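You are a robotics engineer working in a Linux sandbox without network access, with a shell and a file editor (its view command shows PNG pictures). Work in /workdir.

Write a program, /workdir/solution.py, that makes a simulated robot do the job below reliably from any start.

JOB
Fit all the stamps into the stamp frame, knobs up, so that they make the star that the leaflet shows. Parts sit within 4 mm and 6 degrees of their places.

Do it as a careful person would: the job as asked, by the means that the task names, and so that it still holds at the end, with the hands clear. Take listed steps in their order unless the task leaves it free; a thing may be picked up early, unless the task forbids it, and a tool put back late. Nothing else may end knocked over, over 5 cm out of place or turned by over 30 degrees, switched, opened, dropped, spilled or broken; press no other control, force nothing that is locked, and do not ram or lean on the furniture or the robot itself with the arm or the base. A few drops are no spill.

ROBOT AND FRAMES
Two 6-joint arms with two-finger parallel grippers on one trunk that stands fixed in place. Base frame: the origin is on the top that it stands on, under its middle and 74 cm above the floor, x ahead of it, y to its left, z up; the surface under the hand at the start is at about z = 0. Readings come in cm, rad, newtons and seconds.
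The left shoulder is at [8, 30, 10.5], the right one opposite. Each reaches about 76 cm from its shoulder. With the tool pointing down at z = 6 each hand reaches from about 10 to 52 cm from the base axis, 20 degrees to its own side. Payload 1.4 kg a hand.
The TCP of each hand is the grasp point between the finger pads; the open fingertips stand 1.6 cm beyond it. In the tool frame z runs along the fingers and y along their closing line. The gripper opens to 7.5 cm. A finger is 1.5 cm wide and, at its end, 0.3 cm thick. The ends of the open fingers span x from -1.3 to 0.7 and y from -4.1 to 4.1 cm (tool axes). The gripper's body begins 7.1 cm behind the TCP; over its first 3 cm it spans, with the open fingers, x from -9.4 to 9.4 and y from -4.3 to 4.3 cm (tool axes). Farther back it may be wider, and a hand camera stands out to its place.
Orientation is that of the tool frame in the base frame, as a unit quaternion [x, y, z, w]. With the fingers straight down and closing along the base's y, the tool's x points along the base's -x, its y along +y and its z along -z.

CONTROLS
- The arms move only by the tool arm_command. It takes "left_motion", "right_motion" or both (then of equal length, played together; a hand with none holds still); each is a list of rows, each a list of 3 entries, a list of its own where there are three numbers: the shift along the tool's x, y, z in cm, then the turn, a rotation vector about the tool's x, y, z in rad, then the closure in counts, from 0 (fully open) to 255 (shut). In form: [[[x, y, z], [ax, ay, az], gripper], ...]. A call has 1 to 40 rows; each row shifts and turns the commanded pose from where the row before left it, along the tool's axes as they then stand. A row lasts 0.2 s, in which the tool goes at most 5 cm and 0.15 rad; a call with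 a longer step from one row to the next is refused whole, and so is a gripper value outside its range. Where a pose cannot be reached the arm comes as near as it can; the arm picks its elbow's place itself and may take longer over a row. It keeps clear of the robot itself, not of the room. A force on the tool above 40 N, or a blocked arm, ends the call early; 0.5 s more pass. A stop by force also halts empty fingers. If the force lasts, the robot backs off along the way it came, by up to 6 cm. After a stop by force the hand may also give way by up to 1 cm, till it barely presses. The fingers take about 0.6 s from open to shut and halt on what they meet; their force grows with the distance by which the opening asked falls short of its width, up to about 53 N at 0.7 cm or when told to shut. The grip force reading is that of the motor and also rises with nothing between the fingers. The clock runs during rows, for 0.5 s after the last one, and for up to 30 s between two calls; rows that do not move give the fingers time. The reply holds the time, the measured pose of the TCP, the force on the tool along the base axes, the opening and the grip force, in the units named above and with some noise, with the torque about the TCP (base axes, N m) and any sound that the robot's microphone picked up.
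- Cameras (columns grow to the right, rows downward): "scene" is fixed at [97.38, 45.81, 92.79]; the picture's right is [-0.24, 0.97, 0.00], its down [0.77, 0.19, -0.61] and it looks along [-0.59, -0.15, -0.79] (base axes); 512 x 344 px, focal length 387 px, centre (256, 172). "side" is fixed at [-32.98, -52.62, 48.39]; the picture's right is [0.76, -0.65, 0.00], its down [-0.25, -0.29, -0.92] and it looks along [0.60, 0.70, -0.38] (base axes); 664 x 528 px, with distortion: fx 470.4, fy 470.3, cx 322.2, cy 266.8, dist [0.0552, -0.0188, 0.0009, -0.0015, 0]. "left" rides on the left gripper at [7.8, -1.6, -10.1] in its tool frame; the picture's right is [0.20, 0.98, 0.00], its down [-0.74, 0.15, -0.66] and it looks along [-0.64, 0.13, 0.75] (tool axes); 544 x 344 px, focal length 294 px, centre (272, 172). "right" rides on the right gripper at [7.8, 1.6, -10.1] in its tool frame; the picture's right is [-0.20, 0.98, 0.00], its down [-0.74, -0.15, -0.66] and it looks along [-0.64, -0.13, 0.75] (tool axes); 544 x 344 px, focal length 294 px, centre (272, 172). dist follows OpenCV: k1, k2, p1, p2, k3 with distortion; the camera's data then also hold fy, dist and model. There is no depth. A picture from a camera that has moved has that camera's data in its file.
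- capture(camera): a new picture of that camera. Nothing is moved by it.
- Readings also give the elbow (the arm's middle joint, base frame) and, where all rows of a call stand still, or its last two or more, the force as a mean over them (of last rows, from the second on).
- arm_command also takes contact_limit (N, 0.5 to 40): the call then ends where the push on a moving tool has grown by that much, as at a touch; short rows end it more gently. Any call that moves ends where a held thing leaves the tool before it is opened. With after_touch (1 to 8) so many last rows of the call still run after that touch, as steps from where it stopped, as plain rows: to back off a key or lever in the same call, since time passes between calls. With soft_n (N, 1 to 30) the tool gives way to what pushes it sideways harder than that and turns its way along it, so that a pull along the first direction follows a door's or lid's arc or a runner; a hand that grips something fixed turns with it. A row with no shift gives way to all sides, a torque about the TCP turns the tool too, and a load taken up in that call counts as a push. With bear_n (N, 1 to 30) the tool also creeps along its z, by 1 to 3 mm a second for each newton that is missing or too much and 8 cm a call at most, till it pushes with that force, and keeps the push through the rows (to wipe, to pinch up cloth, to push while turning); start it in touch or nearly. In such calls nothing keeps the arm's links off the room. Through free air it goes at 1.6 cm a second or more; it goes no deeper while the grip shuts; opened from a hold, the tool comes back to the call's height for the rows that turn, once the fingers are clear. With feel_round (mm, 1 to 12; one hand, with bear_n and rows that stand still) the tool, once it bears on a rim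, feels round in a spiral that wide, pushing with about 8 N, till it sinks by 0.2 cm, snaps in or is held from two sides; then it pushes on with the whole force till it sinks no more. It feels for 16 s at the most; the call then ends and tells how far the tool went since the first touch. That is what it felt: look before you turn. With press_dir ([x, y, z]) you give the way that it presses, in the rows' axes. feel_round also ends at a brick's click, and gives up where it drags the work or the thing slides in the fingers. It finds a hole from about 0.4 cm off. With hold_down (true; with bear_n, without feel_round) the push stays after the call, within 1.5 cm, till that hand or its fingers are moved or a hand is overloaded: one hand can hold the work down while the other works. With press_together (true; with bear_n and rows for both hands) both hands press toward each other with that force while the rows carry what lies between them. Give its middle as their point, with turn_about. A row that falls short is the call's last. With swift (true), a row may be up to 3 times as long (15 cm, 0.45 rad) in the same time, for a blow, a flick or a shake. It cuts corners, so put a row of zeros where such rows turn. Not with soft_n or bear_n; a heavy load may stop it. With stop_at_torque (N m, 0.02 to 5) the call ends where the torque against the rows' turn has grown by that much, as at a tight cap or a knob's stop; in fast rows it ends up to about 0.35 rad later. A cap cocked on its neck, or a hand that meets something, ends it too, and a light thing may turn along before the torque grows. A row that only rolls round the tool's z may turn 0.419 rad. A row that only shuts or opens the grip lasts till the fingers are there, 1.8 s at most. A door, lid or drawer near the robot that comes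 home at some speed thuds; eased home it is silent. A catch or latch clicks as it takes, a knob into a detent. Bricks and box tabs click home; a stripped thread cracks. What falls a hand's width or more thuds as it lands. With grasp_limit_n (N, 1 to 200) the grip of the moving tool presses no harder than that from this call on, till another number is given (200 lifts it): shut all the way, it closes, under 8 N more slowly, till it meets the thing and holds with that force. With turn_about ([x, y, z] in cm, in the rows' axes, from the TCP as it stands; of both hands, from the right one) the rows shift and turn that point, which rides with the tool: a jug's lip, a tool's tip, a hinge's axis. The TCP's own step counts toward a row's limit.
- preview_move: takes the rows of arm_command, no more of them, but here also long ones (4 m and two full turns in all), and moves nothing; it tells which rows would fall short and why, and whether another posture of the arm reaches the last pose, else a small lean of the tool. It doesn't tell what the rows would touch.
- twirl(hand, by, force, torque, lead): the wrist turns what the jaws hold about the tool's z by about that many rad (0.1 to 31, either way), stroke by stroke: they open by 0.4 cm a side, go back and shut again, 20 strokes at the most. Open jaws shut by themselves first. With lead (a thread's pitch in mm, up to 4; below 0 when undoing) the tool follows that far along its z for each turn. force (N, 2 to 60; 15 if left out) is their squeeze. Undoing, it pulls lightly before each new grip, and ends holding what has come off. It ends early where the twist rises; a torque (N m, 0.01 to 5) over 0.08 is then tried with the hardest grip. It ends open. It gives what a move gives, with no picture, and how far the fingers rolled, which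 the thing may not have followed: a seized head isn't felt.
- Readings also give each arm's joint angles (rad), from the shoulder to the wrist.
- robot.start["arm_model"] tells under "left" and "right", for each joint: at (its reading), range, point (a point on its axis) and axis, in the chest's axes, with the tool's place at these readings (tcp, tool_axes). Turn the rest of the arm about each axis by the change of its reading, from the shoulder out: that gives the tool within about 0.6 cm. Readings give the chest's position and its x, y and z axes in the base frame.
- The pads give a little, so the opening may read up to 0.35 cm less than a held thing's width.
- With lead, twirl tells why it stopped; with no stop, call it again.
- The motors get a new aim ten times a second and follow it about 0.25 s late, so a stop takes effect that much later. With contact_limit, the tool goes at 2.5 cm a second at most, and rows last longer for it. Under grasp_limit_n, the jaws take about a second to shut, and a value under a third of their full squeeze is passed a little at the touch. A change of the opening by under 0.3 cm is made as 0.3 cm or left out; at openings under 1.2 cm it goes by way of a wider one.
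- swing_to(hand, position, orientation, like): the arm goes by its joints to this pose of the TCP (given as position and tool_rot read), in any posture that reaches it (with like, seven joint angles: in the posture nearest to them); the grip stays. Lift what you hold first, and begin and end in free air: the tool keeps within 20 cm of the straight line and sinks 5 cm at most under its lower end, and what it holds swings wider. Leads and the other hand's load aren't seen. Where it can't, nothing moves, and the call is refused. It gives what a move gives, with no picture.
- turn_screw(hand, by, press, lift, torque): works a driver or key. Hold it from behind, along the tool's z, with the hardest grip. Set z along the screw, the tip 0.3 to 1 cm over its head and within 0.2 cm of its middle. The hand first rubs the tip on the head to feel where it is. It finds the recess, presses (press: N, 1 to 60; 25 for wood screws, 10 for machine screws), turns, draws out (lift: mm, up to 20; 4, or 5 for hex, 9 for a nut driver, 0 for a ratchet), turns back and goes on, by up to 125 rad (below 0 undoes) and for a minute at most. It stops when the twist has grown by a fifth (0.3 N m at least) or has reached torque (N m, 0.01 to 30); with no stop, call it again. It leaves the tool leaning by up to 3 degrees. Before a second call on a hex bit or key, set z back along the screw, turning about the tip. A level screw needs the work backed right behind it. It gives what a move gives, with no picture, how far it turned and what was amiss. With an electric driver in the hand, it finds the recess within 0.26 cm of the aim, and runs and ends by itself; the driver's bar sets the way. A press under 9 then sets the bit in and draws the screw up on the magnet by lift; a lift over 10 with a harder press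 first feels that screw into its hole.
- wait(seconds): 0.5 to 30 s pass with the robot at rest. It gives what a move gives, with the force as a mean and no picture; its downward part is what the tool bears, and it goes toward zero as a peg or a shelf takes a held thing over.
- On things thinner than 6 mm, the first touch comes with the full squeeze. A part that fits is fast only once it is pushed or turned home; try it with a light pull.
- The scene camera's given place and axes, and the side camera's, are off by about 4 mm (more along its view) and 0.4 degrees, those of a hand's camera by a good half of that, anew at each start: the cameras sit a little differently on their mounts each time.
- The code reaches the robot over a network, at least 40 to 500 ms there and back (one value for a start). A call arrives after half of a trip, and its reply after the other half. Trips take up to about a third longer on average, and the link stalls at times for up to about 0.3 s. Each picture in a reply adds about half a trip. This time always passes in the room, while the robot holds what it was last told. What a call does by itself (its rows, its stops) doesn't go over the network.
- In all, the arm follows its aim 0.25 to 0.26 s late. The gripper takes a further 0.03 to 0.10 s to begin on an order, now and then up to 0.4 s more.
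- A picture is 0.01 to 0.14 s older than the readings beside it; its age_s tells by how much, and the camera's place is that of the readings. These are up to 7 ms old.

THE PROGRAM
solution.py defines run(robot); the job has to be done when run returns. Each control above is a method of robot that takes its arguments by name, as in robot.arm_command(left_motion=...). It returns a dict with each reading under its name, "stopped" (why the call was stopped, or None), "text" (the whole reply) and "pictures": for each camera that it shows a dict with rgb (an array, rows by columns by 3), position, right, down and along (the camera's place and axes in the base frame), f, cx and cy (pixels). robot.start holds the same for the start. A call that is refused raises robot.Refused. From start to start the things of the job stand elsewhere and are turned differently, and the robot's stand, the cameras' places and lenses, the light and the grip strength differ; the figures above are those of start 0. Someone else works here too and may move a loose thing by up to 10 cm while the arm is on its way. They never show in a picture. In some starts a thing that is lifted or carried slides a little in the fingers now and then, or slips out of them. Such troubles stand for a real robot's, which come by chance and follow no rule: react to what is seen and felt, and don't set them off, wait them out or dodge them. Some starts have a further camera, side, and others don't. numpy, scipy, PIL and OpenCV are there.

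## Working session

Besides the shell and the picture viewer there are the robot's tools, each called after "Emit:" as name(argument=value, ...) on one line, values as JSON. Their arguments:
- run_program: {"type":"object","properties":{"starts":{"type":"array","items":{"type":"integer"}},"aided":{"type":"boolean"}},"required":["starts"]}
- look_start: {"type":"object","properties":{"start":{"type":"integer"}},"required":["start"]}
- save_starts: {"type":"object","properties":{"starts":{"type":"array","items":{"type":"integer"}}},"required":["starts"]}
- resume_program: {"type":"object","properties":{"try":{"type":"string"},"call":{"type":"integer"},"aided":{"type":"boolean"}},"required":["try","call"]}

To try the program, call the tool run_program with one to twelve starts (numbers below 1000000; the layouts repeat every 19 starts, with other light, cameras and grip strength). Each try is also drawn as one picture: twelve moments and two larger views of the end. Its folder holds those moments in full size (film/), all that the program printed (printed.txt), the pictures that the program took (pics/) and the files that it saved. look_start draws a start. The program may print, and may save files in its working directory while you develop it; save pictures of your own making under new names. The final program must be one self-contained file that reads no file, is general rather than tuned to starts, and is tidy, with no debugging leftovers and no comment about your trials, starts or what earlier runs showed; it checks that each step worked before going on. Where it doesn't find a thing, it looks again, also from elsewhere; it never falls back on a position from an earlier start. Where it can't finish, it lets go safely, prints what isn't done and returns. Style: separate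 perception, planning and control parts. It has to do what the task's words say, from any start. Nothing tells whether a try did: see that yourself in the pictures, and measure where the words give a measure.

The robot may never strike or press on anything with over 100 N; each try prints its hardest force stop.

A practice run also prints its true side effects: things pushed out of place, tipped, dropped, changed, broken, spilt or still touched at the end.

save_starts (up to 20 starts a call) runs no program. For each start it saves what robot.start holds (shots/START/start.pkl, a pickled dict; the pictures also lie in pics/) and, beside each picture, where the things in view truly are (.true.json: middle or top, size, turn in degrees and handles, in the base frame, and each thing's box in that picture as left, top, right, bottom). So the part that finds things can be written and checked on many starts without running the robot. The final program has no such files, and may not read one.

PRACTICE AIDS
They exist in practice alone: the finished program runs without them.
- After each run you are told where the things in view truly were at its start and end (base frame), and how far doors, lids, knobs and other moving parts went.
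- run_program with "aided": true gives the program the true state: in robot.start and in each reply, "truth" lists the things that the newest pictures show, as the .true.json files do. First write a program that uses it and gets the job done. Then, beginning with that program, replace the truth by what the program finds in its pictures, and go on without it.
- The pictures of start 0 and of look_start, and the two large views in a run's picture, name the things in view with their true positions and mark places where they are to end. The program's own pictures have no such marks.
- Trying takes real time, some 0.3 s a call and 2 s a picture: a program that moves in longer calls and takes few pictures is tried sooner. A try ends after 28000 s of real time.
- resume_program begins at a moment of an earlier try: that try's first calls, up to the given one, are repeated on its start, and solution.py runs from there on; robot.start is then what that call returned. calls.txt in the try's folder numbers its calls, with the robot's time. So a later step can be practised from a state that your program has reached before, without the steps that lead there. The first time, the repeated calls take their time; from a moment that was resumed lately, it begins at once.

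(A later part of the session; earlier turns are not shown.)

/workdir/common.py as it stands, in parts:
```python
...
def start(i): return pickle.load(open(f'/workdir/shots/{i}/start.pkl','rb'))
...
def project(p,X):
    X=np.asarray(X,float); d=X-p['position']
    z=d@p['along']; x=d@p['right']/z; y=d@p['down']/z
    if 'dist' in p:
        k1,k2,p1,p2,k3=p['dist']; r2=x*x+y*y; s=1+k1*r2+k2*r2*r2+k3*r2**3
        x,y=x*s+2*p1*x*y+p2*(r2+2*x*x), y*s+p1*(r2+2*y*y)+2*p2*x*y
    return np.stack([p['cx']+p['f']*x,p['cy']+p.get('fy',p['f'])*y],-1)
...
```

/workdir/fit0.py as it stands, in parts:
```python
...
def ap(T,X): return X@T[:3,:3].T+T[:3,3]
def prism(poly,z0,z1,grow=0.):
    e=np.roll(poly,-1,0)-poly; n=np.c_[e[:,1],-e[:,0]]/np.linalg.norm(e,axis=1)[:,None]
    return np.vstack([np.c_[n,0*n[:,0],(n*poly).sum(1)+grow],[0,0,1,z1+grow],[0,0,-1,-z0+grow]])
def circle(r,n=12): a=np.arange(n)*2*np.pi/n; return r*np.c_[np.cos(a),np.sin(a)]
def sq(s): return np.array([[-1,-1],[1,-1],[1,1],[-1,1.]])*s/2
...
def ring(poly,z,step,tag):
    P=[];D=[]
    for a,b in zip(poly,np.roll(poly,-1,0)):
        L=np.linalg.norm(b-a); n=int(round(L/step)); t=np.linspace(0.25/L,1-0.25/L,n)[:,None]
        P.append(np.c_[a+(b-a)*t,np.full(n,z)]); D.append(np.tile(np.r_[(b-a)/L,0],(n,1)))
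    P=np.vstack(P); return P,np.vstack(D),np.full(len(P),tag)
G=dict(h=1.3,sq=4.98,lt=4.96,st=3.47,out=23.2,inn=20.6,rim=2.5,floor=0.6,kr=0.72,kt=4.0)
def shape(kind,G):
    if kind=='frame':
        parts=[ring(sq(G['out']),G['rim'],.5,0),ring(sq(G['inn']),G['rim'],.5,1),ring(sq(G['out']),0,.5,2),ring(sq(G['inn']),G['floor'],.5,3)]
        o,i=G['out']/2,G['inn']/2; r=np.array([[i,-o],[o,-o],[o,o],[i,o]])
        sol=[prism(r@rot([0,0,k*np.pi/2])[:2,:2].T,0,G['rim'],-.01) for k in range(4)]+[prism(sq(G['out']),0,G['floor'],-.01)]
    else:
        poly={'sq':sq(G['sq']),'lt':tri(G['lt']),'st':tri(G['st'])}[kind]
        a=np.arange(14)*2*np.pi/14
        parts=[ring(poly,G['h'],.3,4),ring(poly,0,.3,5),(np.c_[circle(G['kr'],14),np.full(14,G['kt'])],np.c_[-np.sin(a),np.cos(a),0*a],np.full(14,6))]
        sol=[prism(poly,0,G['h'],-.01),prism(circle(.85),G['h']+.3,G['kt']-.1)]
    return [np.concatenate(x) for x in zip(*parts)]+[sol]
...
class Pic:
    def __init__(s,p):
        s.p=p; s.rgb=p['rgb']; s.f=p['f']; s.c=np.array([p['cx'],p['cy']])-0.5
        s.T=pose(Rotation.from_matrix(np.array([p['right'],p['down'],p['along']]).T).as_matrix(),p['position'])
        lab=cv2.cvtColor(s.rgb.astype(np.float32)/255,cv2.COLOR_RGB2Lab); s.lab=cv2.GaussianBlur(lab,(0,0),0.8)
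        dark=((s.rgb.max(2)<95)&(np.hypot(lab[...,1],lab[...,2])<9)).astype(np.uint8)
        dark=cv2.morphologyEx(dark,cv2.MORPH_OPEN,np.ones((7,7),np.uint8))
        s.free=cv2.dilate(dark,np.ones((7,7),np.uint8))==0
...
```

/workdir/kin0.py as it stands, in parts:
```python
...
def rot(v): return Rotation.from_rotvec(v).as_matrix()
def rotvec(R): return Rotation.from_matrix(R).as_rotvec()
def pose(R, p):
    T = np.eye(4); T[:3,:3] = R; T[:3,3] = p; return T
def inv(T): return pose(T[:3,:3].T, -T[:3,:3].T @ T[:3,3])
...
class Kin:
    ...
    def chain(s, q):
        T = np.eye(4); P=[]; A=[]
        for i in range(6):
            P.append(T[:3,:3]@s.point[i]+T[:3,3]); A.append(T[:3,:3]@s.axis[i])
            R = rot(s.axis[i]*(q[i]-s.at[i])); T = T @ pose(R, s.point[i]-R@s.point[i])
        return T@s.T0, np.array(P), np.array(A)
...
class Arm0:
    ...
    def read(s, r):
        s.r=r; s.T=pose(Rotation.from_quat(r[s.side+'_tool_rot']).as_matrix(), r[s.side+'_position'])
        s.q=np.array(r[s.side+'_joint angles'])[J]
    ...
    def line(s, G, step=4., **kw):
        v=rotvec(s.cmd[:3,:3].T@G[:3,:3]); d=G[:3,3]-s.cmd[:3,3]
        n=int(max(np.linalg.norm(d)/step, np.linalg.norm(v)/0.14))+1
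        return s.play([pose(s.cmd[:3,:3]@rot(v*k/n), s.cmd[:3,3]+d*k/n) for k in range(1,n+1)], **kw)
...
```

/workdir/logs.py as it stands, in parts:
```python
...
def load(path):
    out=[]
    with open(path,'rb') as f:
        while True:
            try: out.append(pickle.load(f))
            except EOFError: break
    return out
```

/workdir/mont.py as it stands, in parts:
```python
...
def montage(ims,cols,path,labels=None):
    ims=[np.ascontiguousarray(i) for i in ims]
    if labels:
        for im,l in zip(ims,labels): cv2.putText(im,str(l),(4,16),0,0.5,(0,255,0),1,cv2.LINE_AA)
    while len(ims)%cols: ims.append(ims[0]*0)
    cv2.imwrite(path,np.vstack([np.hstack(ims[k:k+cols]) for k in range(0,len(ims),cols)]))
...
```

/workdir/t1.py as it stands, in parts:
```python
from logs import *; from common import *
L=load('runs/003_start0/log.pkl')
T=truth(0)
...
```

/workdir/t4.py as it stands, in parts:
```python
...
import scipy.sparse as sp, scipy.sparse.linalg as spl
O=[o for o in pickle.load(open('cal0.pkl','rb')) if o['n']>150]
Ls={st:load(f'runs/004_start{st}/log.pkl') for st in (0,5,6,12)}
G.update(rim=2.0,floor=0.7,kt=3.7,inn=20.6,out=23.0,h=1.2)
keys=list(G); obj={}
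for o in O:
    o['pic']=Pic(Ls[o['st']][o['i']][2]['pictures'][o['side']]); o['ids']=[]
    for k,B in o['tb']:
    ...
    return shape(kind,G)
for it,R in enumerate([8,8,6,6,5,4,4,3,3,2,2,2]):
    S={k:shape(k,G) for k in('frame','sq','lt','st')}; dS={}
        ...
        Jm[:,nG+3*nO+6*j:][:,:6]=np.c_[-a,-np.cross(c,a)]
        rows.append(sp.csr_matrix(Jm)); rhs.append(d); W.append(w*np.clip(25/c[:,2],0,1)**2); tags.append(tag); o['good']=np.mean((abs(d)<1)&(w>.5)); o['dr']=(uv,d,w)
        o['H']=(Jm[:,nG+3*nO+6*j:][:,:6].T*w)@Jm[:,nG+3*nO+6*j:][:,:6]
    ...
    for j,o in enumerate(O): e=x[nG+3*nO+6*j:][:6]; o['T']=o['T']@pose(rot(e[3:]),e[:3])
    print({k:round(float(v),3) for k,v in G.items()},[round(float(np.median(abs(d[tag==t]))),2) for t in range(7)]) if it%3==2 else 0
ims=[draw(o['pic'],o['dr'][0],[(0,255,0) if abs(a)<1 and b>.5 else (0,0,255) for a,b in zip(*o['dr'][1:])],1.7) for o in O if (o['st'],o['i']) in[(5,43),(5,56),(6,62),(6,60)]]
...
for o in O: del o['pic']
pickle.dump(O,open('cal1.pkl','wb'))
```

View /workdir/v/a.png

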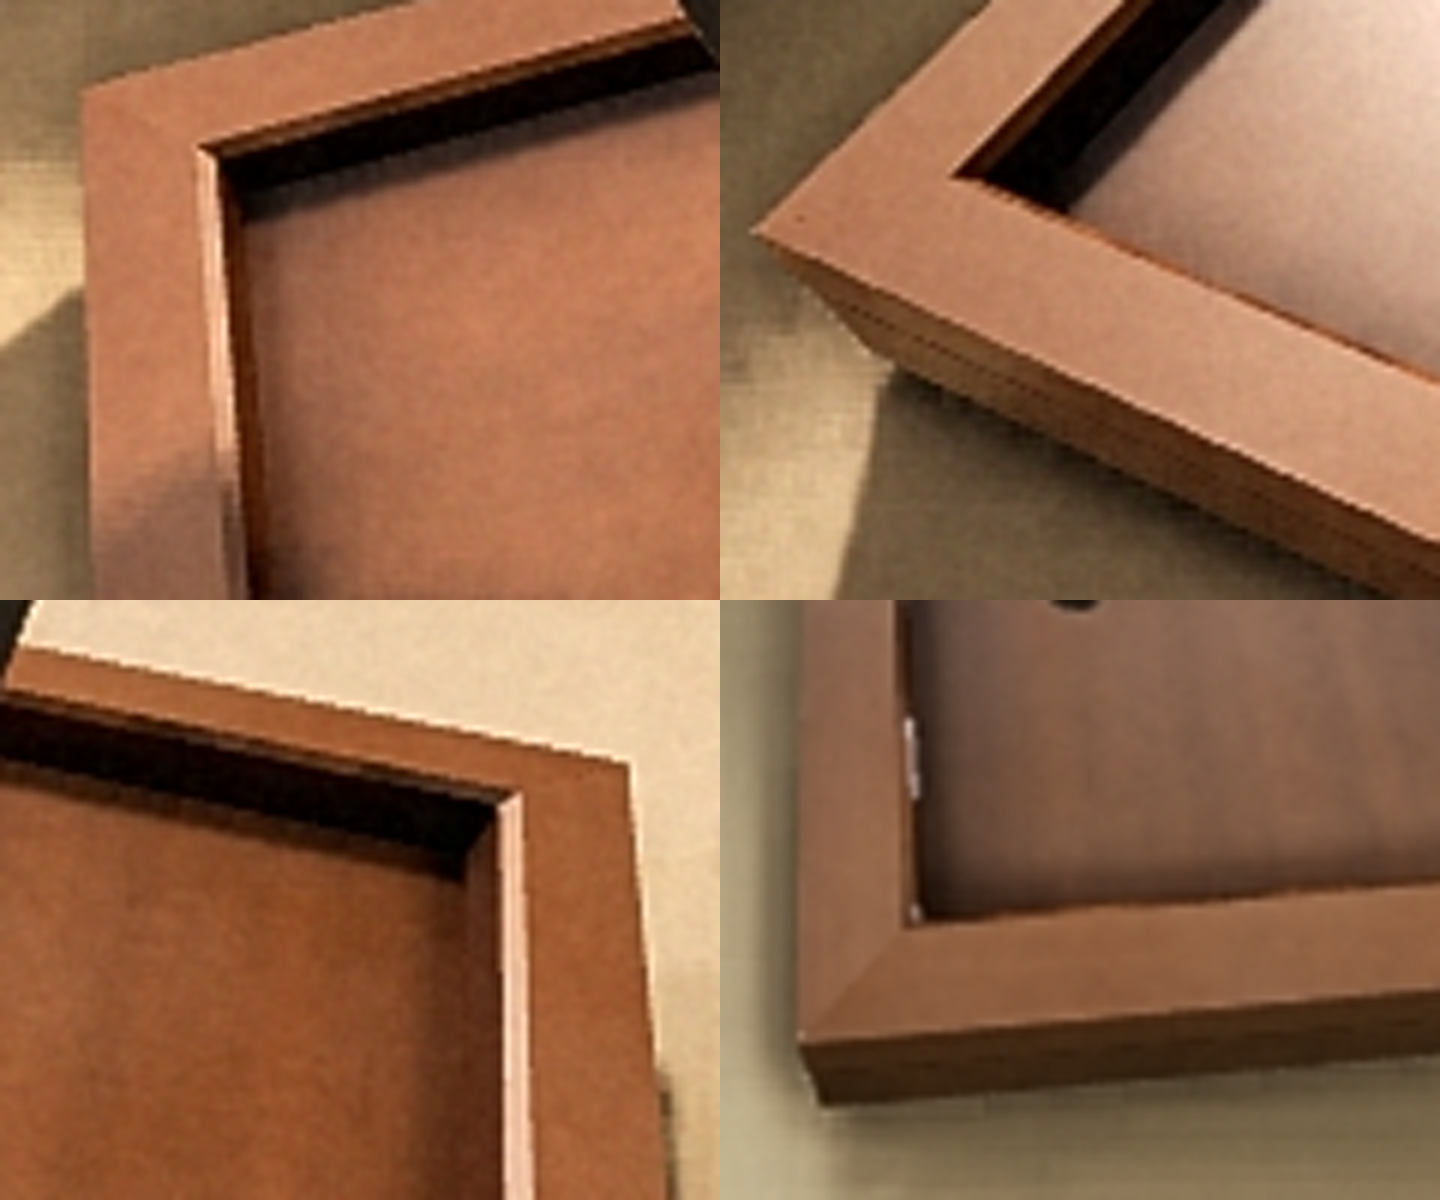

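```bash
cd /workdir; python3 - <<'E'
s=open('fit0.py').read()
s=s.replace("G=dict(h=1.3,sq=4.98,lt=4.96,st=3.47,out=23.2,inn=20.6,rim=2.5,floor=0.6,kr=0.72,kt=4.0)","G=dict(h=1.22,sq=4.98,lt=4.98,st=3.47,out=23.2,inn=20.2,mouth=20.6,rim=2.18,cz=1.98,floor=1.25,kr=0.67,kt=3.6)")
s=s.replace("ring(sq(G['inn']),G['rim'],.5,1)","ring(sq(G['mouth']),G['rim'],.5,1),ring(sq(G['inn']),G['cz'],.5,7)")
s=s.replace("sol=[prism(r@rot([0,0,k*np.pi/2])[:2,:2].T,0,G['rim'],-.01) for k in range(4)]","cn=np.array([G['cz']-G['rim'],0,G['mouth']/2-i]); cn/=np.linalg.norm(cn)\n        sol=[np.vstack([prism(r@rot([0,0,k*np.pi/2])[:2,:2].T,0,G['rim'],-.01),np.r_[rot([0,0,k*np.pi/2])@cn,cn@[i,0,G['cz']]-.01]]) for k in range(4)]")
open('fit0.py','w').write(s)
s=open('t4.py').read()
s=s.replace("G.update(rim=2.0,floor=0.7,kt=3.7,inn=20.6,out=23.0,h=1.2)","").replace("cal0.pkl","cal1.pkl").replace("open('cal1.pkl','wb')","open('cal2.pkl','wb')").replace("[8,8,6,6,5,4,4,3,3,2,2,2]","[4,3,3,2,2,2,2,2,2]+[1.5]*9").replace("range(7)","range(8)").replace("(0,0),0.8","(0,0),0.5")
s=s.replace("np.clip(25/c[:,2],0,1)**2","np.clip(18/c[:,2],0,1)**4")
open('t4b.py','w').write(s)
E
sed -i 's/(0,0),0.8)/(0,0),0.6)/' fit0.py; time python3 t4b.py
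```

```text
{'h': 1.262, 'sq': 4.983, 'lt': 5.001, 'st': 3.475, 'out': 23.245, 'inn': 20.458, 'mouth': 20.715, 'rim': 2.17, 'cz': 1.97, 'floor': 1.248, 'kr': 0.673, 'kt': 3.639} [0.14, 0.2, 0.35, 0.15, 0.21, 0.33, 0.28, 0.19]
{'h': 1.249, 'sq': 4.987, 'lt': 5.004, 'st': 3.477, 'out': 23.244, 'inn': 20.447, 'mouth': 20.717, 'rim': 2.162, 'cz': 1.97, 'floor': 1.247, 'kr': 0.673, 'kt': 3.626} [0.13, 0.17, 0.32, 0.13, 0.2, 0.31, 0.28, 0.17]
{'h': 1.249, 'sq': 4.987, 'lt': 5.004, 'st': 3.477, 'out': 23.243, 'inn': 20.445, 'mouth': 20.716, 'rim': 2.162, 'cz': 1.971, 'floor': 1.248, 'kr': 0.673, 'kt': 3.625} [0.12, 0.17, 0.31, 0.13, 0.2, 0.3, 0.28, 0.16]
{'h': 1.241, 'sq': 4.99, 'lt': 5.006, 'st': 3.478, 'out': 23.243, 'inn': 20.435, 'mouth': 20.717, 'rim': 2.156, 'cz': 1.974, 'floor': 1.25, 'kr': 0.673, 'kt': 3.618} [0.12, 0.16, 0.29, 0.12, 0.2, 0.3, 0.28, 0.15]
{'h': 1.241, 'sq': 4.989, 'lt': 5.006, 'st': 3.478, 'out': 23.242, 'inn': 20.431, 'mouth': 20.717, 'rim': 2.156, 'cz': 1.976, 'floor': 1.252, 'kr': 0.673, 'kt': 3.618} [0.12, 0.16, 0.28, 0.12, 0.2, 0.29, 0.28, 0.15]
{'h': 1.241, 'sq': 4.988, 'lt': 5.006, 'st': 3.478, 'out': 23.242, 'inn': 20.431, 'mouth': 20.717, 'rim': 2.156, 'cz': 1.976, 'floor': 1.252, 'kr': 0.673, 'kt': 3.618} [0.12, 0.16, 0.28, 0.12, 0.2, 0.29, 0.28, 0.15]
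real	0m29.889s
user	0m29.145s
sys	0m0.939s
```

```bash
cd /workdir; cat > t5.py <<'E'
from fit0 import *; from logs import *; import pickle
np.set_printoptions(precision=2,suppress=True,linewidth=200)
O=pickle.load(open('cal2.pkl','rb'))
for st,side in ((5,'left'),(12,'right')):
    S=load(f'runs/004_start{st}/log.pkl')[0][2]
    print(st,side)
    for o in O:
        if o['st']!=st or o['side']!=side: continue
        r=o['last']; Tt=pose(Rotation.from_quat(r[side+'_tool_rot']).as_matrix(),r[side+'_position'])
        E=o['T']@inv(o['Tr']); Tn=E@Tt
        q=np.array(r[side+'_joint angles'])[J]; az=q[0]*(-1 if side=='left' else 1); Rz=rot([0,0,az])
        sd=np.sqrt(np.diag(np.linalg.inv(o['H']+1e-6*np.eye(6))))*.5
        print(o['i'],'q',q,'dp',Rz.T@(Tn[:3,3]-Tt[:3,3]),'drot',np.degrees(Rz.T@rotvec(E[:3,:3])),round(o['good'],2),round(np.degrees(sd[3:].max()),2))
E
python3 t5.py
```

```text
5 left
21 q [ 1.03  0.35  1.33  1.37  1.57 -0.15] dp [ 0.38  0.02 -0.33] drot [ 1.46 -0.94  0.57] 0.92 0.02
23 q [ 0.61  0.43  1.19  1.41  1.57 -0.13] dp [-1.28 -0.83 -0.41] drot [ 1.42 -3.08  0.78] 0.62 0.08
25 q [ 0.19  0.52  1.04  1.46  1.58 -0.09] dp [-0.03  0.24 -0.08] drot [ 1.06 -1.61  0.43] 0.97 0.16
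27 q [-0.21  0.58  0.93  1.51  1.59 -0.04] dp [ 0.    0.55 -0.19] drot [ 0.61 -1.43  0.47] 0.96 0.04
29 q [-0.61  0.58  0.93  1.5   1.59  0.01] dp [ 0.05  0.76 -0.25] drot [ 0.32 -1.13  0.49] 0.96 0.05
31 q [-1.01  0.56  0.97  1.49  1.59  0.06] dp [ 0.19  0.91 -0.45] drot [ 0.17 -0.81  0.61] 1.0 0.14
35 q [-1.34 -0.21  1.98  1.36  1.57  0.2 ] dp [ 0.33  1.22 -0.39] drot [ 0.2  -0.75  0.59] 0.98 0.13
37 q [-0.97 -0.18  1.96  1.35  1.57  0.13] dp [ 0.17  1.06 -0.33] drot [ 0.15 -1.1   0.65] 0.9 0.06
39 q [-0.61 -0.15  1.94  1.35  1.58  0.04] dp [ 0.12  0.93 -0.31] drot [ 0.24 -1.49  0.64] 0.91 0.03
41 q [-0.26 -0.15  1.94  1.34  1.58 -0.07] dp [ 0.05  0.78 -0.23] drot [ 0.46 -1.52  0.66] 0.9 0.02
43 q [ 0.11 -0.18  1.97  1.34  1.58 -0.15] dp [ 0.11  0.56 -0.15] drot [ 0.76 -1.59  0.6 ] 0.9 0.02
45 q [ 0.49 -0.25  2.03  1.35  1.58 -0.23] dp [ 0.2   0.32 -0.17] drot [ 0.95 -1.58  0.66] 0.89 0.02
47 q [ 0.9  -0.33  2.09  1.38  1.58 -0.27] dp [ 0.37  0.12 -0.28] drot [ 1.25 -1.5   0.7 ] 0.87 0.02
50 q [0.15 0.71 1.06 1.44 1.6  0.27] dp [ 0.07  0.34 -0.28] drot [ 0.95 -1.54  0.23] 0.88 0.06
52 q [ 0.05  0.59  1.13  1.32  1.62 -0.63] dp [ 0.21  0.17 -0.1 ] drot [ 0.53 -1.46  0.34] 0.95 0.19
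54 q [ 0.1   0.43  1.53  1.28  1.63 -1.18] dp [ 0.58  0.12 -0.25] drot [ 0.58 -1.28  0.53] 0.82 0.15
56 q [-0.16  0.39  1.49  1.34  1.51 -0.25] dp [ 0.36  0.51 -0.42] drot [ 0.83 -1.64  0.2 ] 0.92 0.03
58 q [0.08 0.53 1.4  1.24 1.56 0.11] dp [ 0.05  0.57 -0.26] drot [ 0.8  -1.38  0.52] 0.86 0.05
60 q [-0.14  0.72  0.97  1.46  1.5  -0.8 ] dp [ 0.37  0.21 -0.27] drot [ 0.84 -1.48  0.38] 0.94 0.1
62 q [-0.2   0.45  1.46  1.16  1.54 -0.02] dp [ 0.09  0.49 -0.27] drot [ 0.54 -1.3   0.33] 0.91 0.03
64 q [-0.1   0.44  1.39  1.36  1.61  0.6 ] dp [-0.14  0.65 -0.24] drot [ 0.68 -1.56  0.54] 0.95 0.04
66 q [ 0.27  0.33  1.54  1.25  1.66 -0.32] dp [ 0.21  0.38 -0.12] drot [ 0.76 -1.39  0.54] 0.97 0.04
68 q [ 0.21  0.74  0.94  1.42  1.59 -0.97] dp [ 0.39 -0.02 -0.16] drot [ 0.65 -1.17  0.36] 0.94 0.08
12 right
29 q [-0.9   0.35  1.31  1.39  1.58  0.01] dp [ 0.36 -1.31  0.59] drot [-0.02 -1.81 -0.01] 0.78 0.17
31 q [-0.45  0.36  1.3   1.39  1.57 -0.  ] dp [ 0.09 -1.2  -0.46] drot [ 1.35 -4.01  0.84] 0.98 0.12
33 q [0.   0.36 1.3  1.38 1.56 0.  ] dp [-0.12 -0.33 -0.43] drot [ 0.76 -4.18  0.64] 0.94 0.12
35 q [ 0.45  0.35  1.32  1.38  1.56 -0.  ] dp [-0.01  0.39 -0.4 ] drot [ 0.52 -3.98  0.69] 0.96 0.03
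37 q [ 0.91  0.33  1.32  1.38  1.56 -0.01] dp [ 0.37  1.09 -0.45] drot [ 0.17 -3.77  0.65] 0.9 0.03
39 q [ 1.35  0.33  1.32  1.38  1.57 -0.01] dp [ 1.06  1.53 -0.73] drot [-0.14 -3.39  0.64] 0.94 0.05
41 q [ 1.36 -0.33  2.07  1.39  1.57  0.  ] dp [ 1.    1.72 -0.63] drot [ 0.11 -3.54  0.54] 0.93 0.02
43 q [ 0.92 -0.33  2.08  1.39  1.57  0.02] dp [ 0.33  1.3  -0.46] drot [ 0.44 -3.9   0.82] 0.83 0.03
45 q [ 0.46 -0.34  2.08  1.39  1.57  0.02] dp [ 0.01  0.59 -0.52] drot [ 0.51 -4.25  0.83] 0.93 0.02
47 q [ 0.01 -0.34  2.09  1.39  1.58  0.02] dp [-0.08 -0.19 -0.56] drot [ 0.67 -4.42  0.83] 0.92 0.02
49 q [-0.45 -0.35  2.1   1.39  1.58  0.01] dp [ 0.06 -0.83 -0.54] drot [ 0.67 -4.42  0.76] 0.89 0.03
51 q [-0.9  -0.35  2.11  1.4   1.57  0.01] dp [ 0.58 -1.5  -0.6 ] drot [ 1.19 -3.89  0.68] 0.88 0.04
56 q [0.59 0.56 1.36 1.23 1.62 0.42] dp [ 0.02  0.54 -0.55] drot [ 0.42 -3.9   0.51] 0.93 0.04
58 q [ 0.84  0.17  1.74  1.22  1.57 -0.3 ] dp [ 0.43  0.92 -0.54] drot [ 0.24 -3.97  0.47] 0.89 0.03
60 q [ 0.66  0.37  1.5   1.22  1.64 -0.12] dp [ 0.16  0.81 -0.48] drot [ 0.42 -3.85  0.88] 0.91 0.03
62 q [0.95 0.47 1.44 1.31 1.59 0.2 ] dp [ 0.46  1.   -0.82] drot [ 0.13 -3.89  0.51] 0.89 0.04
64 q [0.46 0.41 1.49 1.19 1.54 0.71] dp [-0.12  0.57 -0.38] drot [ 0.27 -3.85  0.8 ] 0.94 0.04
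66 q [ 1.08  0.31  1.7   1.16  1.67 -0.66] dp [ 0.75  1.17 -0.7 ] drot [ 0.32 -3.63  0.44] 0.86 0.03
68 q [ 0.46  0.43  1.4   1.34  1.57 -0.7 ] dp [ 0.16  0.46 -0.57] drot [ 0.56 -4.12  0.72] 0.9 0.04
70 q [0.7  0.74 1.02 1.47 1.54 0.74] dp [ 0.02  0.71 -0.72] drot [ 0.16 -4.05  0.47] 0.95 0.07
72 q [0.63 0.34 1.5  1.22 1.54 0.51] dp [ 0.02  0.86 -0.39] drot [ 0.27 -3.9   0.81] 0.93 0.03
74 q [0.39 0.08 1.95 1.08 1.56 1.11] dp [-0.14  0.59 -0.28] drot [ 0.44 -3.96  0.83] 0.93 0.03
```

```bash
cd /workdir; cat > t6.py <<'E'
from fit0 import *; from logs import *; import pickle
np.set_printoptions(precision=2,suppress=True,linewidth=200)
O=pickle.load(open('cal2.pkl','rb'))
def basis(kin,q,Tt,dirs,opts):
    T,P,A=kin.chain(q); p=Tt[:3,3]; cols=[];pr=[];nm=[]
    tw=lambda P_,A_: np.r_[np.cross(A_,p-P_),A_]
    for i in range(6): cols.append(tw(P[i],A[i])); pr.append(.04); nm.append(f'q{i}')
    if 'base' in opts:
        for k in range(3): cols.append(np.r_[np.eye(3)[k],0,0,0]); pr.append(1.5); nm.append('b'+'xyz'[k])
    if 'btilt' in opts:
        for k in range(2): cols.append(tw(P[0],np.eye(3)[k])); pr.append(.02); nm.append('t'+'xyz'[k])
    if 'mount' in opts:
        for k in range(3): cols.append(np.r_[Tt[:3,k],0,0,0]); pr.append(.25); nm.append('m'+'xyz'[k])
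        for k in range(2): cols.append(tw(p,Tt[:3,k])); pr.append(.01); nm.append('r'+'xyz'[k])
    if 'sag' in opts:
        com=ap(Tt,np.array([-4.4,0,-13.]))
        for i in (1,2,3,4):
            lev=np.cross(com-P[i],[0,0,-1.])@A[i]; cols.append(tw(P[i],A[i])*lev/30); pr.append(.02); nm.append(f's{i}')
    if 'gain' in opts:
        for i in range(6): cols.append(tw(P[i],A[i])*(q[i]-kin.at[i])); pr.append(.01); nm.append(f'g{i}')
    if 'lash' in opts:
        for i in range(6): cols.append(tw(P[i],A[i])*dirs[i]); pr.append(.005); nm.append(f'l{i}')
    return np.array(cols).T,np.array(pr),nm
for opts in (['base'],['base','btilt'],['base','btilt','mount'],['base','btilt','mount','sag'],['base','btilt','mount','sag','gain'],['base','btilt','mount','sag','lash']):
  print(opts)
  for st,side in ((5,'left'),(12,'right'),(6,'left'),(0,'left'),(6,'right'),(12,'left')):
    L=load(f'runs/004_start{st}/log.pkl'); kin=Kin(L[0][2],side); rows=[];ys=[];Ws=[]
    for o in O:
        if o['st']!=st or o['side']!=side or o['good']<.82: continue
        r=o['last']; Tt=pose(Rotation.from_quat(r[side+'_tool_rot']).as_matrix(),r[side+'_position'])
        sd=np.sqrt(np.diag(np.linalg.inv(o['H']+1e-6*np.eye(6))))*.5
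        if np.degrees(sd[3:].max())>.11: continue
        E=o['T']@inv(o['Tr']); q=np.array(r[side+'_joint angles'])[J]
        qp=[np.array(x[2][side+'_joint angles'])[J] for x in L[:o['i']] if 't' in x[2]][-2]
        B,pr,nm=basis(kin,q,Tt,np.clip((q-qp)/.03,-1,1),opts); rows.append(B); ys.append(np.r_[(E@Tt)[:3,3]-Tt[:3,3],rotvec(E[:3,:3])])
    w=np.tile([1/.08]*3+[1/.003]*3,len(ys)); A=np.vstack(rows); y=np.concatenate(ys)
    x=np.linalg.solve((A.T*w**2)@A+np.diag(1/pr**2),(A.T*w**2)@y); res=(y-A@x).reshape(-1,6)
    print('  ',st,side,len(ys),'rms',res.std(0)*[1,1,1,57.3,57.3,57.3], ' '.join(f'{n}={v*(1 if n[0] in "bm" else 57.3):.2f}' for n,v in zip(nm,x)) if 'lash' in opts else '')
E
python3 t6.py
```

```text
['base']
   5 left 17 rms [0.19 0.19 0.06 0.3  0.18 0.15] 
   12 right 19 rms [0.1  0.07 0.09 0.25 0.2  0.13] 
   6 left 14 rms [0.08 0.09 0.07 0.22 0.25 0.18] 
   0 left 20 rms [0.07 0.07 0.11 0.31 0.2  0.22] 
   6 right 6 rms [0.05 0.09 0.12 0.33 0.23 0.14] 
   12 left 7 rms [0.03 0.06 0.13 0.66 0.28 0.17] 
['base', 'btilt']
   5 left 17 rms [0.18 0.18 0.05 0.14 0.16 0.15] 
   12 right 19 rms [0.09 0.06 0.06 0.14 0.14 0.13] 
   6 left 14 rms [0.07 0.09 0.05 0.14 0.26 0.18] 
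   0 left 20 rms [0.07 0.07 0.06 0.14 0.13 0.22] 
   6 right 6 rms [0.04 0.07 0.06 0.12 0.17 0.16] 
   12 left 7 rms [0.04 0.07 0.03 0.2  0.09 0.15] 
['base', 'btilt', 'mount']
   5 left 17 rms [0.06 0.07 0.05 0.15 0.13 0.15] 
   12 right 19 rms [0.07 0.05 0.05 0.13 0.13 0.13] 
   6 left 14 rms [0.05 0.06 0.05 0.15 0.21 0.18] 
   0 left 20 rms [0.05 0.06 0.04 0.12 0.14 0.22] 
   6 right 6 rms [0.04 0.07 0.01 0.12 0.17 0.15] 
   12 left 7 rms [0.03 0.06 0.03 0.2  0.08 0.14] 
['base', 'btilt', 'mount', 'sag']
   5 left 17 rms [0.04 0.06 0.04 0.12 0.1  0.15] 
   12 right 19 rms [0.07 0.05 0.04 0.12 0.12 0.13] 
   6 left 14 rms [0.05 0.06 0.04 0.15 0.16 0.18] 
   0 left 20 rms [0.05 0.06 0.04 0.09 0.1  0.22] 
   6 right 6 rms [0.04 0.07 0.02 0.14 0.12 0.15] 
   12 left 7 rms [0.03 0.06 0.03 0.18 0.08 0.15] 
['base', 'btilt', 'mount', 'sag', 'gain']
   5 left 17 rms [0.03 0.06 0.03 0.12 0.09 0.14] 
   12 right 19 rms [0.07 0.05 0.04 0.12 0.11 0.11] 
   6 left 14 rms [0.05 0.07 0.04 0.14 0.13 0.17] 
   0 left 20 rms [0.05 0.05 0.03 0.09 0.09 0.17] 
   6 right 6 rms [0.03 0.05 0.02 0.15 0.11 0.15] 
   12 left 7 rms [0.03 0.06 0.03 0.18 0.08 0.13] 
['base', 'btilt', 'mount', 'sag', 'lash']
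   5 left 17 rms [0.03 0.03 0.04 0.1  0.08 0.05] q0=0.24 q1=0.15 q2=-1.26 q3=-0.18 q4=0.82 q5=0.70 bx=-0.47 by=0.00 bz=-0.69 tx=-0.04 ty=-0.74 mx=-0.16 my=0.47 mz=-0.02 rx=0.02 ry=-0.17 s1=0.35 s2=0.42 s3=0.95 s4=0.13 l0=-0.13 l1=-0.00 l2=-0.01 l3=-0.12 l4=-0.08 l5=-0.03
   12 right 19 rms [0.05 0.03 0.04 0.12 0.1  0.05] q0=-0.35 q1=0.31 q2=-1.01 q3=-3.03 q4=-0.85 q5=-0.99 bx=-1.66 by=-0.18 bz=-0.53 tx=-0.06 ty=-0.66 mx=0.06 my=-0.12 mz=0.14 rx=0.06 ry=-0.12 s1=0.23 s2=0.12 s3=0.56 s4=-0.09 l0=-0.12 l1=0.02 l2=0.03 l3=-0.04 l4=-0.09 l5=-0.02
   6 left 14 rms [0.05 0.04 0.04 0.12 0.11 0.1 ] q0=0.84 q1=-0.21 q2=-0.19 q3=3.77 q4=2.76 q5=-2.44 bx=1.58 by=-0.43 bz=-0.84 tx=-0.36 ty=-0.34 mx=-0.17 my=0.03 mz=0.03 rx=0.29 ry=0.04 s1=0.42 s2=0.27 s3=0.94 s4=-0.01 l0=-0.14 l1=-0.09 l2=-0.03 l3=-0.13 l4=-0.12 l5=0.04
   0 left 20 rms [0.04 0.04 0.03 0.08 0.08 0.09] q0=-0.77 q1=-0.03 q2=-0.34 q3=2.53 q4=-2.24 q5=-2.42 bx=1.18 by=0.01 bz=-0.46 tx=0.23 ty=-0.64 mx=-0.01 my=-0.14 mz=-0.22 rx=0.17 ry=-0.17 s1=0.28 s2=0.78 s3=1.41 s4=0.11 l0=-0.18 l1=-0.05 l2=0.01 l3=-0.09 l4=-0.07 l5=-0.03
   6 right 6 rms [0.04 0.07 0.01 0.11 0.1  0.08] q0=-0.34 q1=0.10 q2=-0.38 q3=3.43 q4=-1.54 q5=-1.66 bx=1.20 by=-0.23 bz=-0.72 tx=-0.05 ty=-0.66 mx=0.13 my=0.04 mz=-0.10 rx=-0.03 ry=-0.12 s1=0.35 s2=0.22 s3=0.40 s4=0.01 l0=-0.13 l1=-0.25 l2=0.06 l3=-0.11 l4=0.00 l5=-0.10
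   12 left 7 rms [0.03 0.06 0.03 0.18 0.08 0.12] q0=-0.53 q1=0.58 q2=-0.50 q3=-2.16 q4=-0.78 q5=2.71 bx=-1.08 by=0.24 bz=-0.81 tx=0.24 ty=-1.46 mx=-0.10 my=0.02 mz=0.05 rx=0.08 ry=0.09 s1=0.31 s2=-0.15 s3=-0.06 s4=-0.02 l0=-0.10 l1=0.05 l2=0.05 l3=-0.04 l4=-0.03 l5=0.06
```

```bash
cd /workdir; cat > t7.py <<'E'
from fit0 import *; from logs import *; from common import start; from mont import montage
np.set_printoptions(precision=4,suppress=True,linewidth=200)
for side in ('left','right'):
    Ms=[]
    for i in range(19):
        s=start(i); p=s['pictures'][side]; Tt=pose(Rotation.from_quat(s[side+'_tool_rot']).as_matrix(),s[side+'_position'])
        Ms.append(inv(Tt)@Pic(p).T)
    Ms=np.array(Ms); print(side,Ms.mean(0)[:3],Ms.std(0)[:3].max(0))
    kin=Kin(s,side); q=np.array(s[side+'_joint angles'])[J]
L=load('runs/004_start5/log.pkl'); kin=Kin(L[0][2],'left')
e=[]
for n,kw,r,dt,_ in L:
    if 't' in r:
        Tt=pose(Rotation.from_quat(r['left_tool_rot']).as_matrix(),r['left_position']); D=inv(kin.chain(np.array(r['left_joint angles'])[J])[0])@Tt; e.append(np.r_[D[:3,3],rotvec(D[:3,:3])])
print(np.abs(e).max(0))
def grid(im):
    im=cv2.resize((255*(im/255.)**.55).astype(np.uint8)[...,::-1],None,fx=3,fy=3,interpolation=cv2.INTER_CUBIC)[330:]
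    for x in range(0,544,20):
        cv2.line(im,(x*3+1,0),(x*3+1,8),(0,0,255),1); cv2.putText(im,str(x),(x*3-8,20),0,.35,(0,0,255),1)
        for y in range(120,344,20): cv2.drawMarker(im,(x*3+1,y*3+1-330),(0,255,0),0,5)
    for y in range(120,344,20): cv2.putText(im,str(y),(0,y*3-326),0,.4,(0,0,255),1)
    return im
L=load('runs/004_start0/log.pkl')
c=[r['pictures']['left']['rgb'] for n,kw,r,dt,_ in L if n=='capture' and kw['camera']=='left']
o=[r['pictures']['left']['rgb'] for n,kw,r,dt,_ in load('runs/003_start0/log.pkl') if n=='capture' and kw['camera']=='left']
montage([grid(np.mean(o,0)),grid(np.mean(c,0))],1,'v/a.png')
E
python3 t7.py
```

```text
left [[  0.2023  -0.7383  -0.6434   7.8321]
 [  0.9793   0.1529   0.1325  -1.6159]
 [  0.0005  -0.6569   0.7539 -10.0956]] [0.0013 0.001  0.0013 0.0259]
right [[ -0.203   -0.7381  -0.6434   7.8218]
 [  0.9792  -0.1531  -0.1334   1.6296]
 [ -0.      -0.6571   0.7538 -10.0092]] [0.0012 0.0011 0.0012 0.0502]
[0.0595 0.0686 0.0734 0.002  0.0026 0.0029]
```

View /workdir/v/a.png

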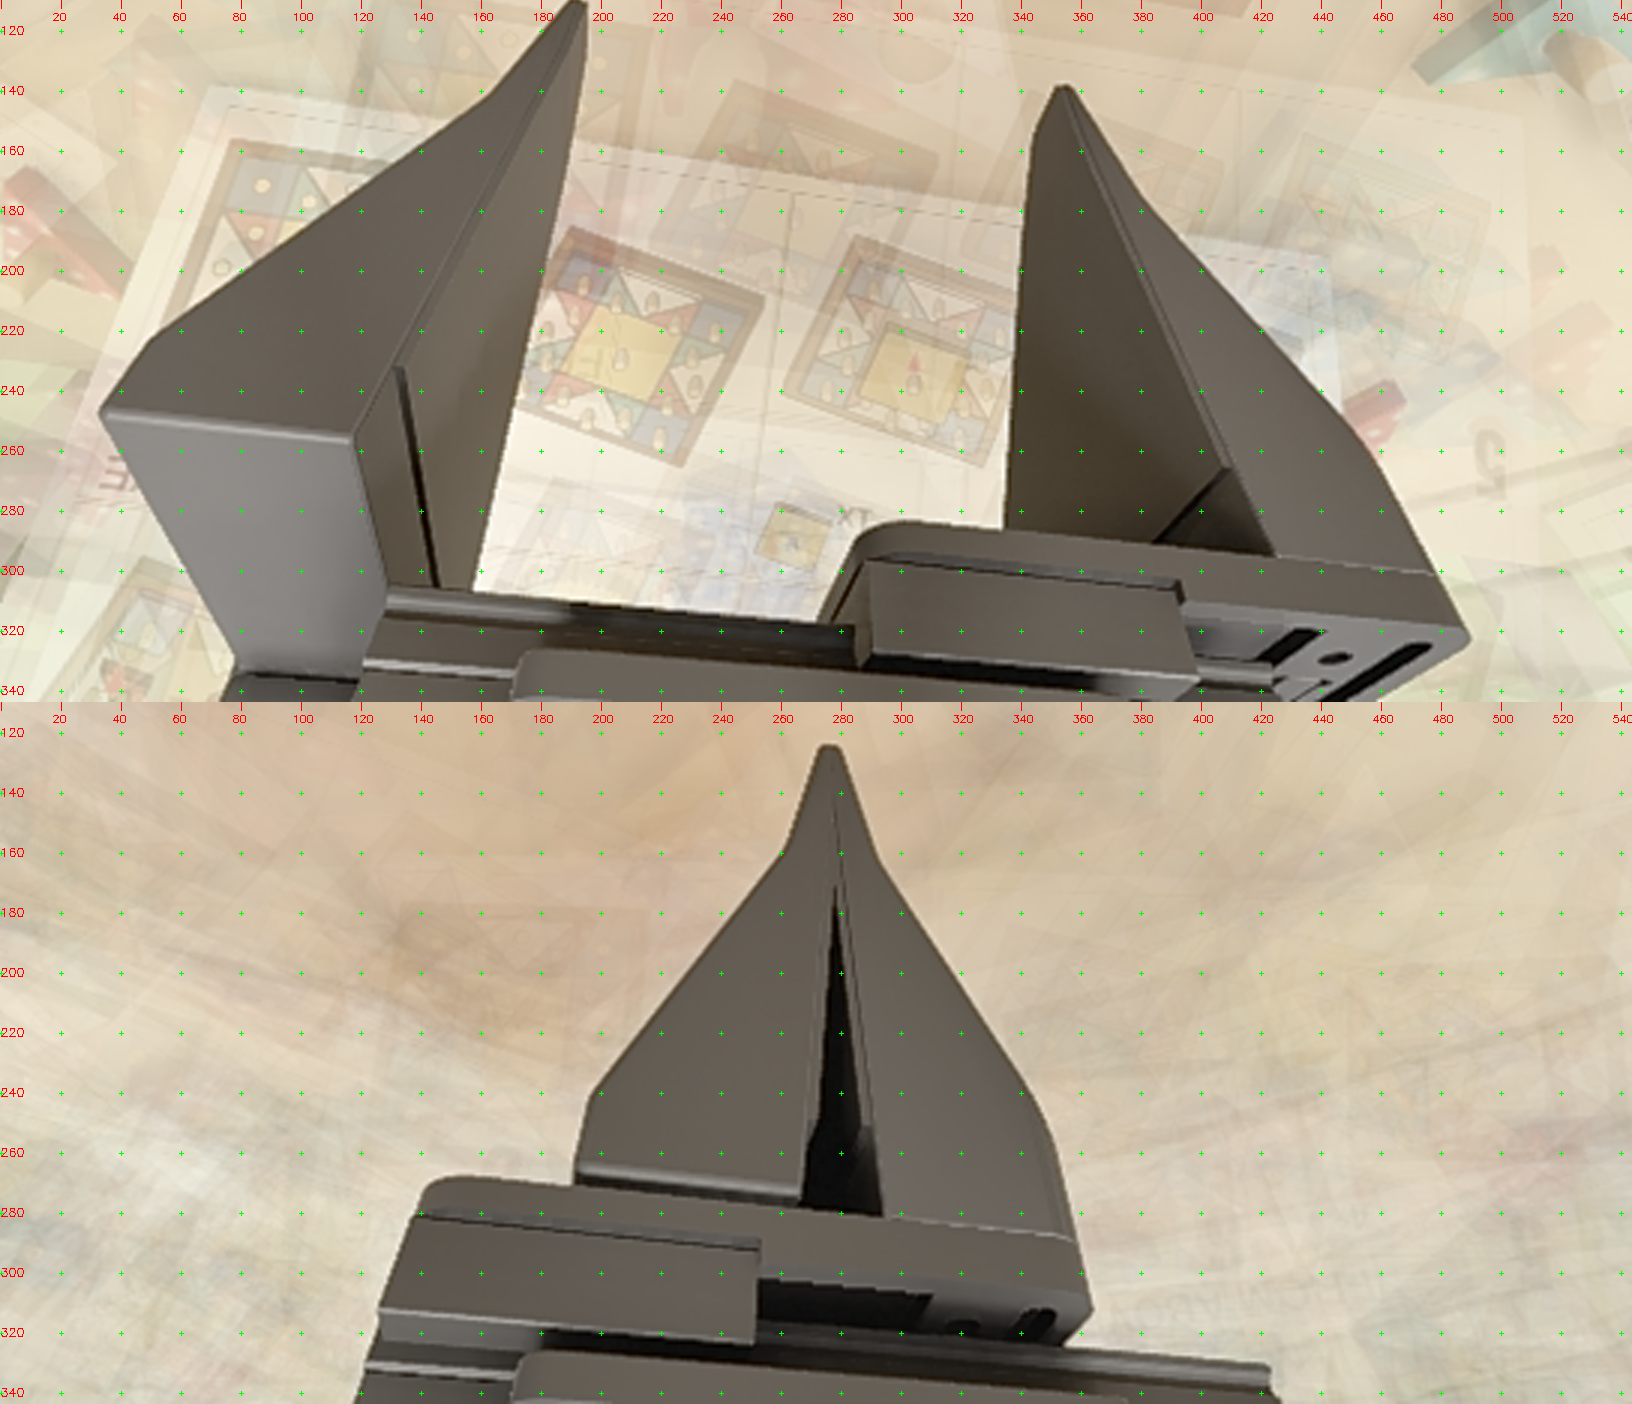

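```bash
cd /workdir; cat > t8.py <<'E'
from fit0 import *; from logs import *; from common import start; from mont import montage
np.set_printoptions(precision=2,suppress=True,linewidth=200)
M={'left':pose(np.array([[0.2023,-0.7383,-0.6434],[0.9793,0.1529,0.1325],[0.0005,-0.6569,0.7539]]),[7.83,-1.616,-10.096]),'right':pose(np.array([[-0.203,-0.7381,-0.6434],[0.9792,-0.1531,-0.1334],[0,-0.6571,0.7538]]),[7.822,1.63,-10.01])}
def ray(uv,side='left'): return M[side][:3,:3]@np.r_[(np.array(uv)-[271.5,171.5])/294,1]
def tri2(a,b,dy):
    A=np.c_[ray(a),-ray(b)]; t=np.linalg.lstsq(A,np.array([0,dy,0.]),rcond=None)[0]; return M['left'][:3,3]+ray(b)*t[1]
for nm,a,b,s in [('tipA',(192,110),(274,124),-1),('kink',(163,142),(262,159),-1),('should',(50,223),(197,241),-1),('corner',(33,247),(191,264),-1),('inner',(117,257),(267,275),-1),('tipB',(355,138),(279,124),1),('kink',(382,178),(292,161),1),('should',(458,262),(350,253),1),('base',(479,302),(356,289),1),('carr',(490,322),(364,312),1),('carr2',(290,284),(145,268),1)]:
    print(nm,tri2(a,b,s*3.745))
for uv,y in [((195,125),-3.745),((157,306),-3.745),((344,158),3.745),((334,286),3.745),((128,304),-3.745)]:
    r=ray(uv); o=M['left'][:3,3]; print(uv,o+r*(y-o[1])/r[1])
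# tips over starts
for side in ('left','right'):
    out=[]
    for i in range(19):
        p=start(i)['pictures'][side]; g=p['rgb'].astype(float)
        dark=((g.max(2)<110)&(g.max(2)-g.min(2)<32)).astype(np.uint8); dark=cv2.morphologyEx(dark,cv2.MORPH_OPEN,np.ones((3,3),np.uint8))
        n,lab=cv2.connectedComponents(dark); m=lab==lab[335,272]
        r=[]
        for x0,x1 in ((165,215),(330,380)):
            ys,xs=np.nonzero(m[90:170,x0:x1]); 
            if len(ys)==0: r+=[np.nan]*2; continue
            k=ys<=ys.min()+2; r+=[xs[k].mean()+x0,ys.min()+90]
        out.append(r)
    out=np.array(out); print(side,np.nanmedian(out,0),np.nanstd(out,0)); print(out.T)
    med=np.nanmedian(out,0); a,b=ray(med[:2],side),ray(med[2:],side); t=np.linalg.lstsq(np.c_[a,-b],np.array([0,-7.49-.16,0]),rcond=None)[0]; print(M[side][:3,3]+a*t[0],M[side][:3,3]+b*t[1])
# hand overlay
ims=[]
for i,side,cam in((2,'right','side'),(5,'left','side'),(0,'right','side'),(4,'right','side')):
    from common import project
    s=start(i); p=s['pictures'][cam]; Tt=pose(Rotation.from_quat(s[side+'_tool_rot']).as_matrix(),s[side+'_position'])
    c=project(p,ap(Tt,np.array([-3,0,-12.]))); sc=p['f']/((Tt[:3,3]-p['position'])@p['along']); k=22/sc
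    A=np.array([[k,0,420-k*c[0]],[0,k,400-k*c[1]]]); im=cv2.warpAffine((255*(p['rgb']/255.)**.6).astype(np.uint8)[...,::-1].copy(),A,(840,760),flags=cv2.INTER_CUBIC)
    P=lambda X:tuple(np.round(A@np.r_[project(p,ap(Tt,np.array(X,float))),1]).astype(int))
    for z in (0,-5,-10,-15,-20,-25):
        cv2.line(im,P([-15,0,z]),P([10,0,z]),(0,0,255),1); cv2.line(im,P([-4.44,-10,z]),P([-4.44,10,z]),(0,255,0),1)
        for x in range(-15,11,5): cv2.circle(im,P([x,0,z]),3,(0,0,255),-1)
        for y in range(-10,11,5): cv2.circle(im,P([-4.44,y,z]),3,(0,255,0),-1)
    ims.append(im)
montage(ims,2,'v/a.png')
E
python3 t8.py
```

```text
tipA [ 0.7  -0.03  1.64]
kink [ 0.77 -0.54 -1.17]
should [ 0.81 -2.26 -5.26]
corner [ 0.77 -2.28 -5.95]
inner [ 0.87 -0.3  -6.08]
tipB [0.76 0.19 1.62]
kink [ 1.01  0.59 -1.3 ]
should [ 0.6   2.35 -4.89]
base [ 0.85  2.15 -6.2 ]
carr [ 0.68  2.32 -6.72]
carr2 [ 0.66 -3.38 -6.13]
(195, 125) [-0.59 -3.75  2.37]
(157, 306) [-4.78 -3.75 -4.7 ]
(344, 158) [-0.35  3.75  1.36]
(334, 286) [-4.06  3.75 -3.42]
(128, 304) [-0.44 -3.75 -6.57]
left [187.19 112.   355.2  141.  ] [ 6.08  8.35  8.73 13.29]
[[191.19 182.      nan 194.19 185.25 177.   185.   189.15 189.5  171.   194.3  182.8  184.5  187.19 190.68 193.5  181.25    nan 188.71]
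 [110.   110.      nan 119.   113.   107.   112.   121.    90.    90.   115.   117.   115.   114.   111.   110.   109.      nan 117.  ]
 [354.29 352.17 357.39 357.2  353.79 344.59 355.2  353.67 354.5  357.   366.62 364.8  353.2  355.82 358.39 349.81 378.75 348.67 378.75]
 [139.   141.   142.   148.   143.   137.   143.   149.    90.   139.   140.   144.   144.   142.   140.   140.   124.   148.   119.  ]]
[ 0.87 -3.88  1.09] [0.89 3.77 1.11]
right [191.2 142.  356.1 112. ] [ 3.84 12.3   7.17  7.08]
[[187.2  193.41 189.5  191.68 188.33 195.   192.07 192.5  179.39 191.2  194.19 189.2  192.61 188.   189.82 185.2  196.37 188.3  193.5 ]
 [148.   140.    90.   150.   146.   147.   145.   145.   142.   140.   143.   141.   146.   138.   144.   142.   140.   140.   142.  ]
 [352.   357.   354.5     nan    nan 358.2  357.79 356.5  355.7  357.41 353.11 375.24    nan 354.75 355.2  336.69 358.81 355.23 361.7 ]
 [120.   111.    90.      nan    nan 119.   117.   117.   119.   104.   113.   110.      nan 111.   116.   109.   111.   109.   113.  ]]
[ 0.69 -3.72  1.36] [0.73 3.93 1.38]
```

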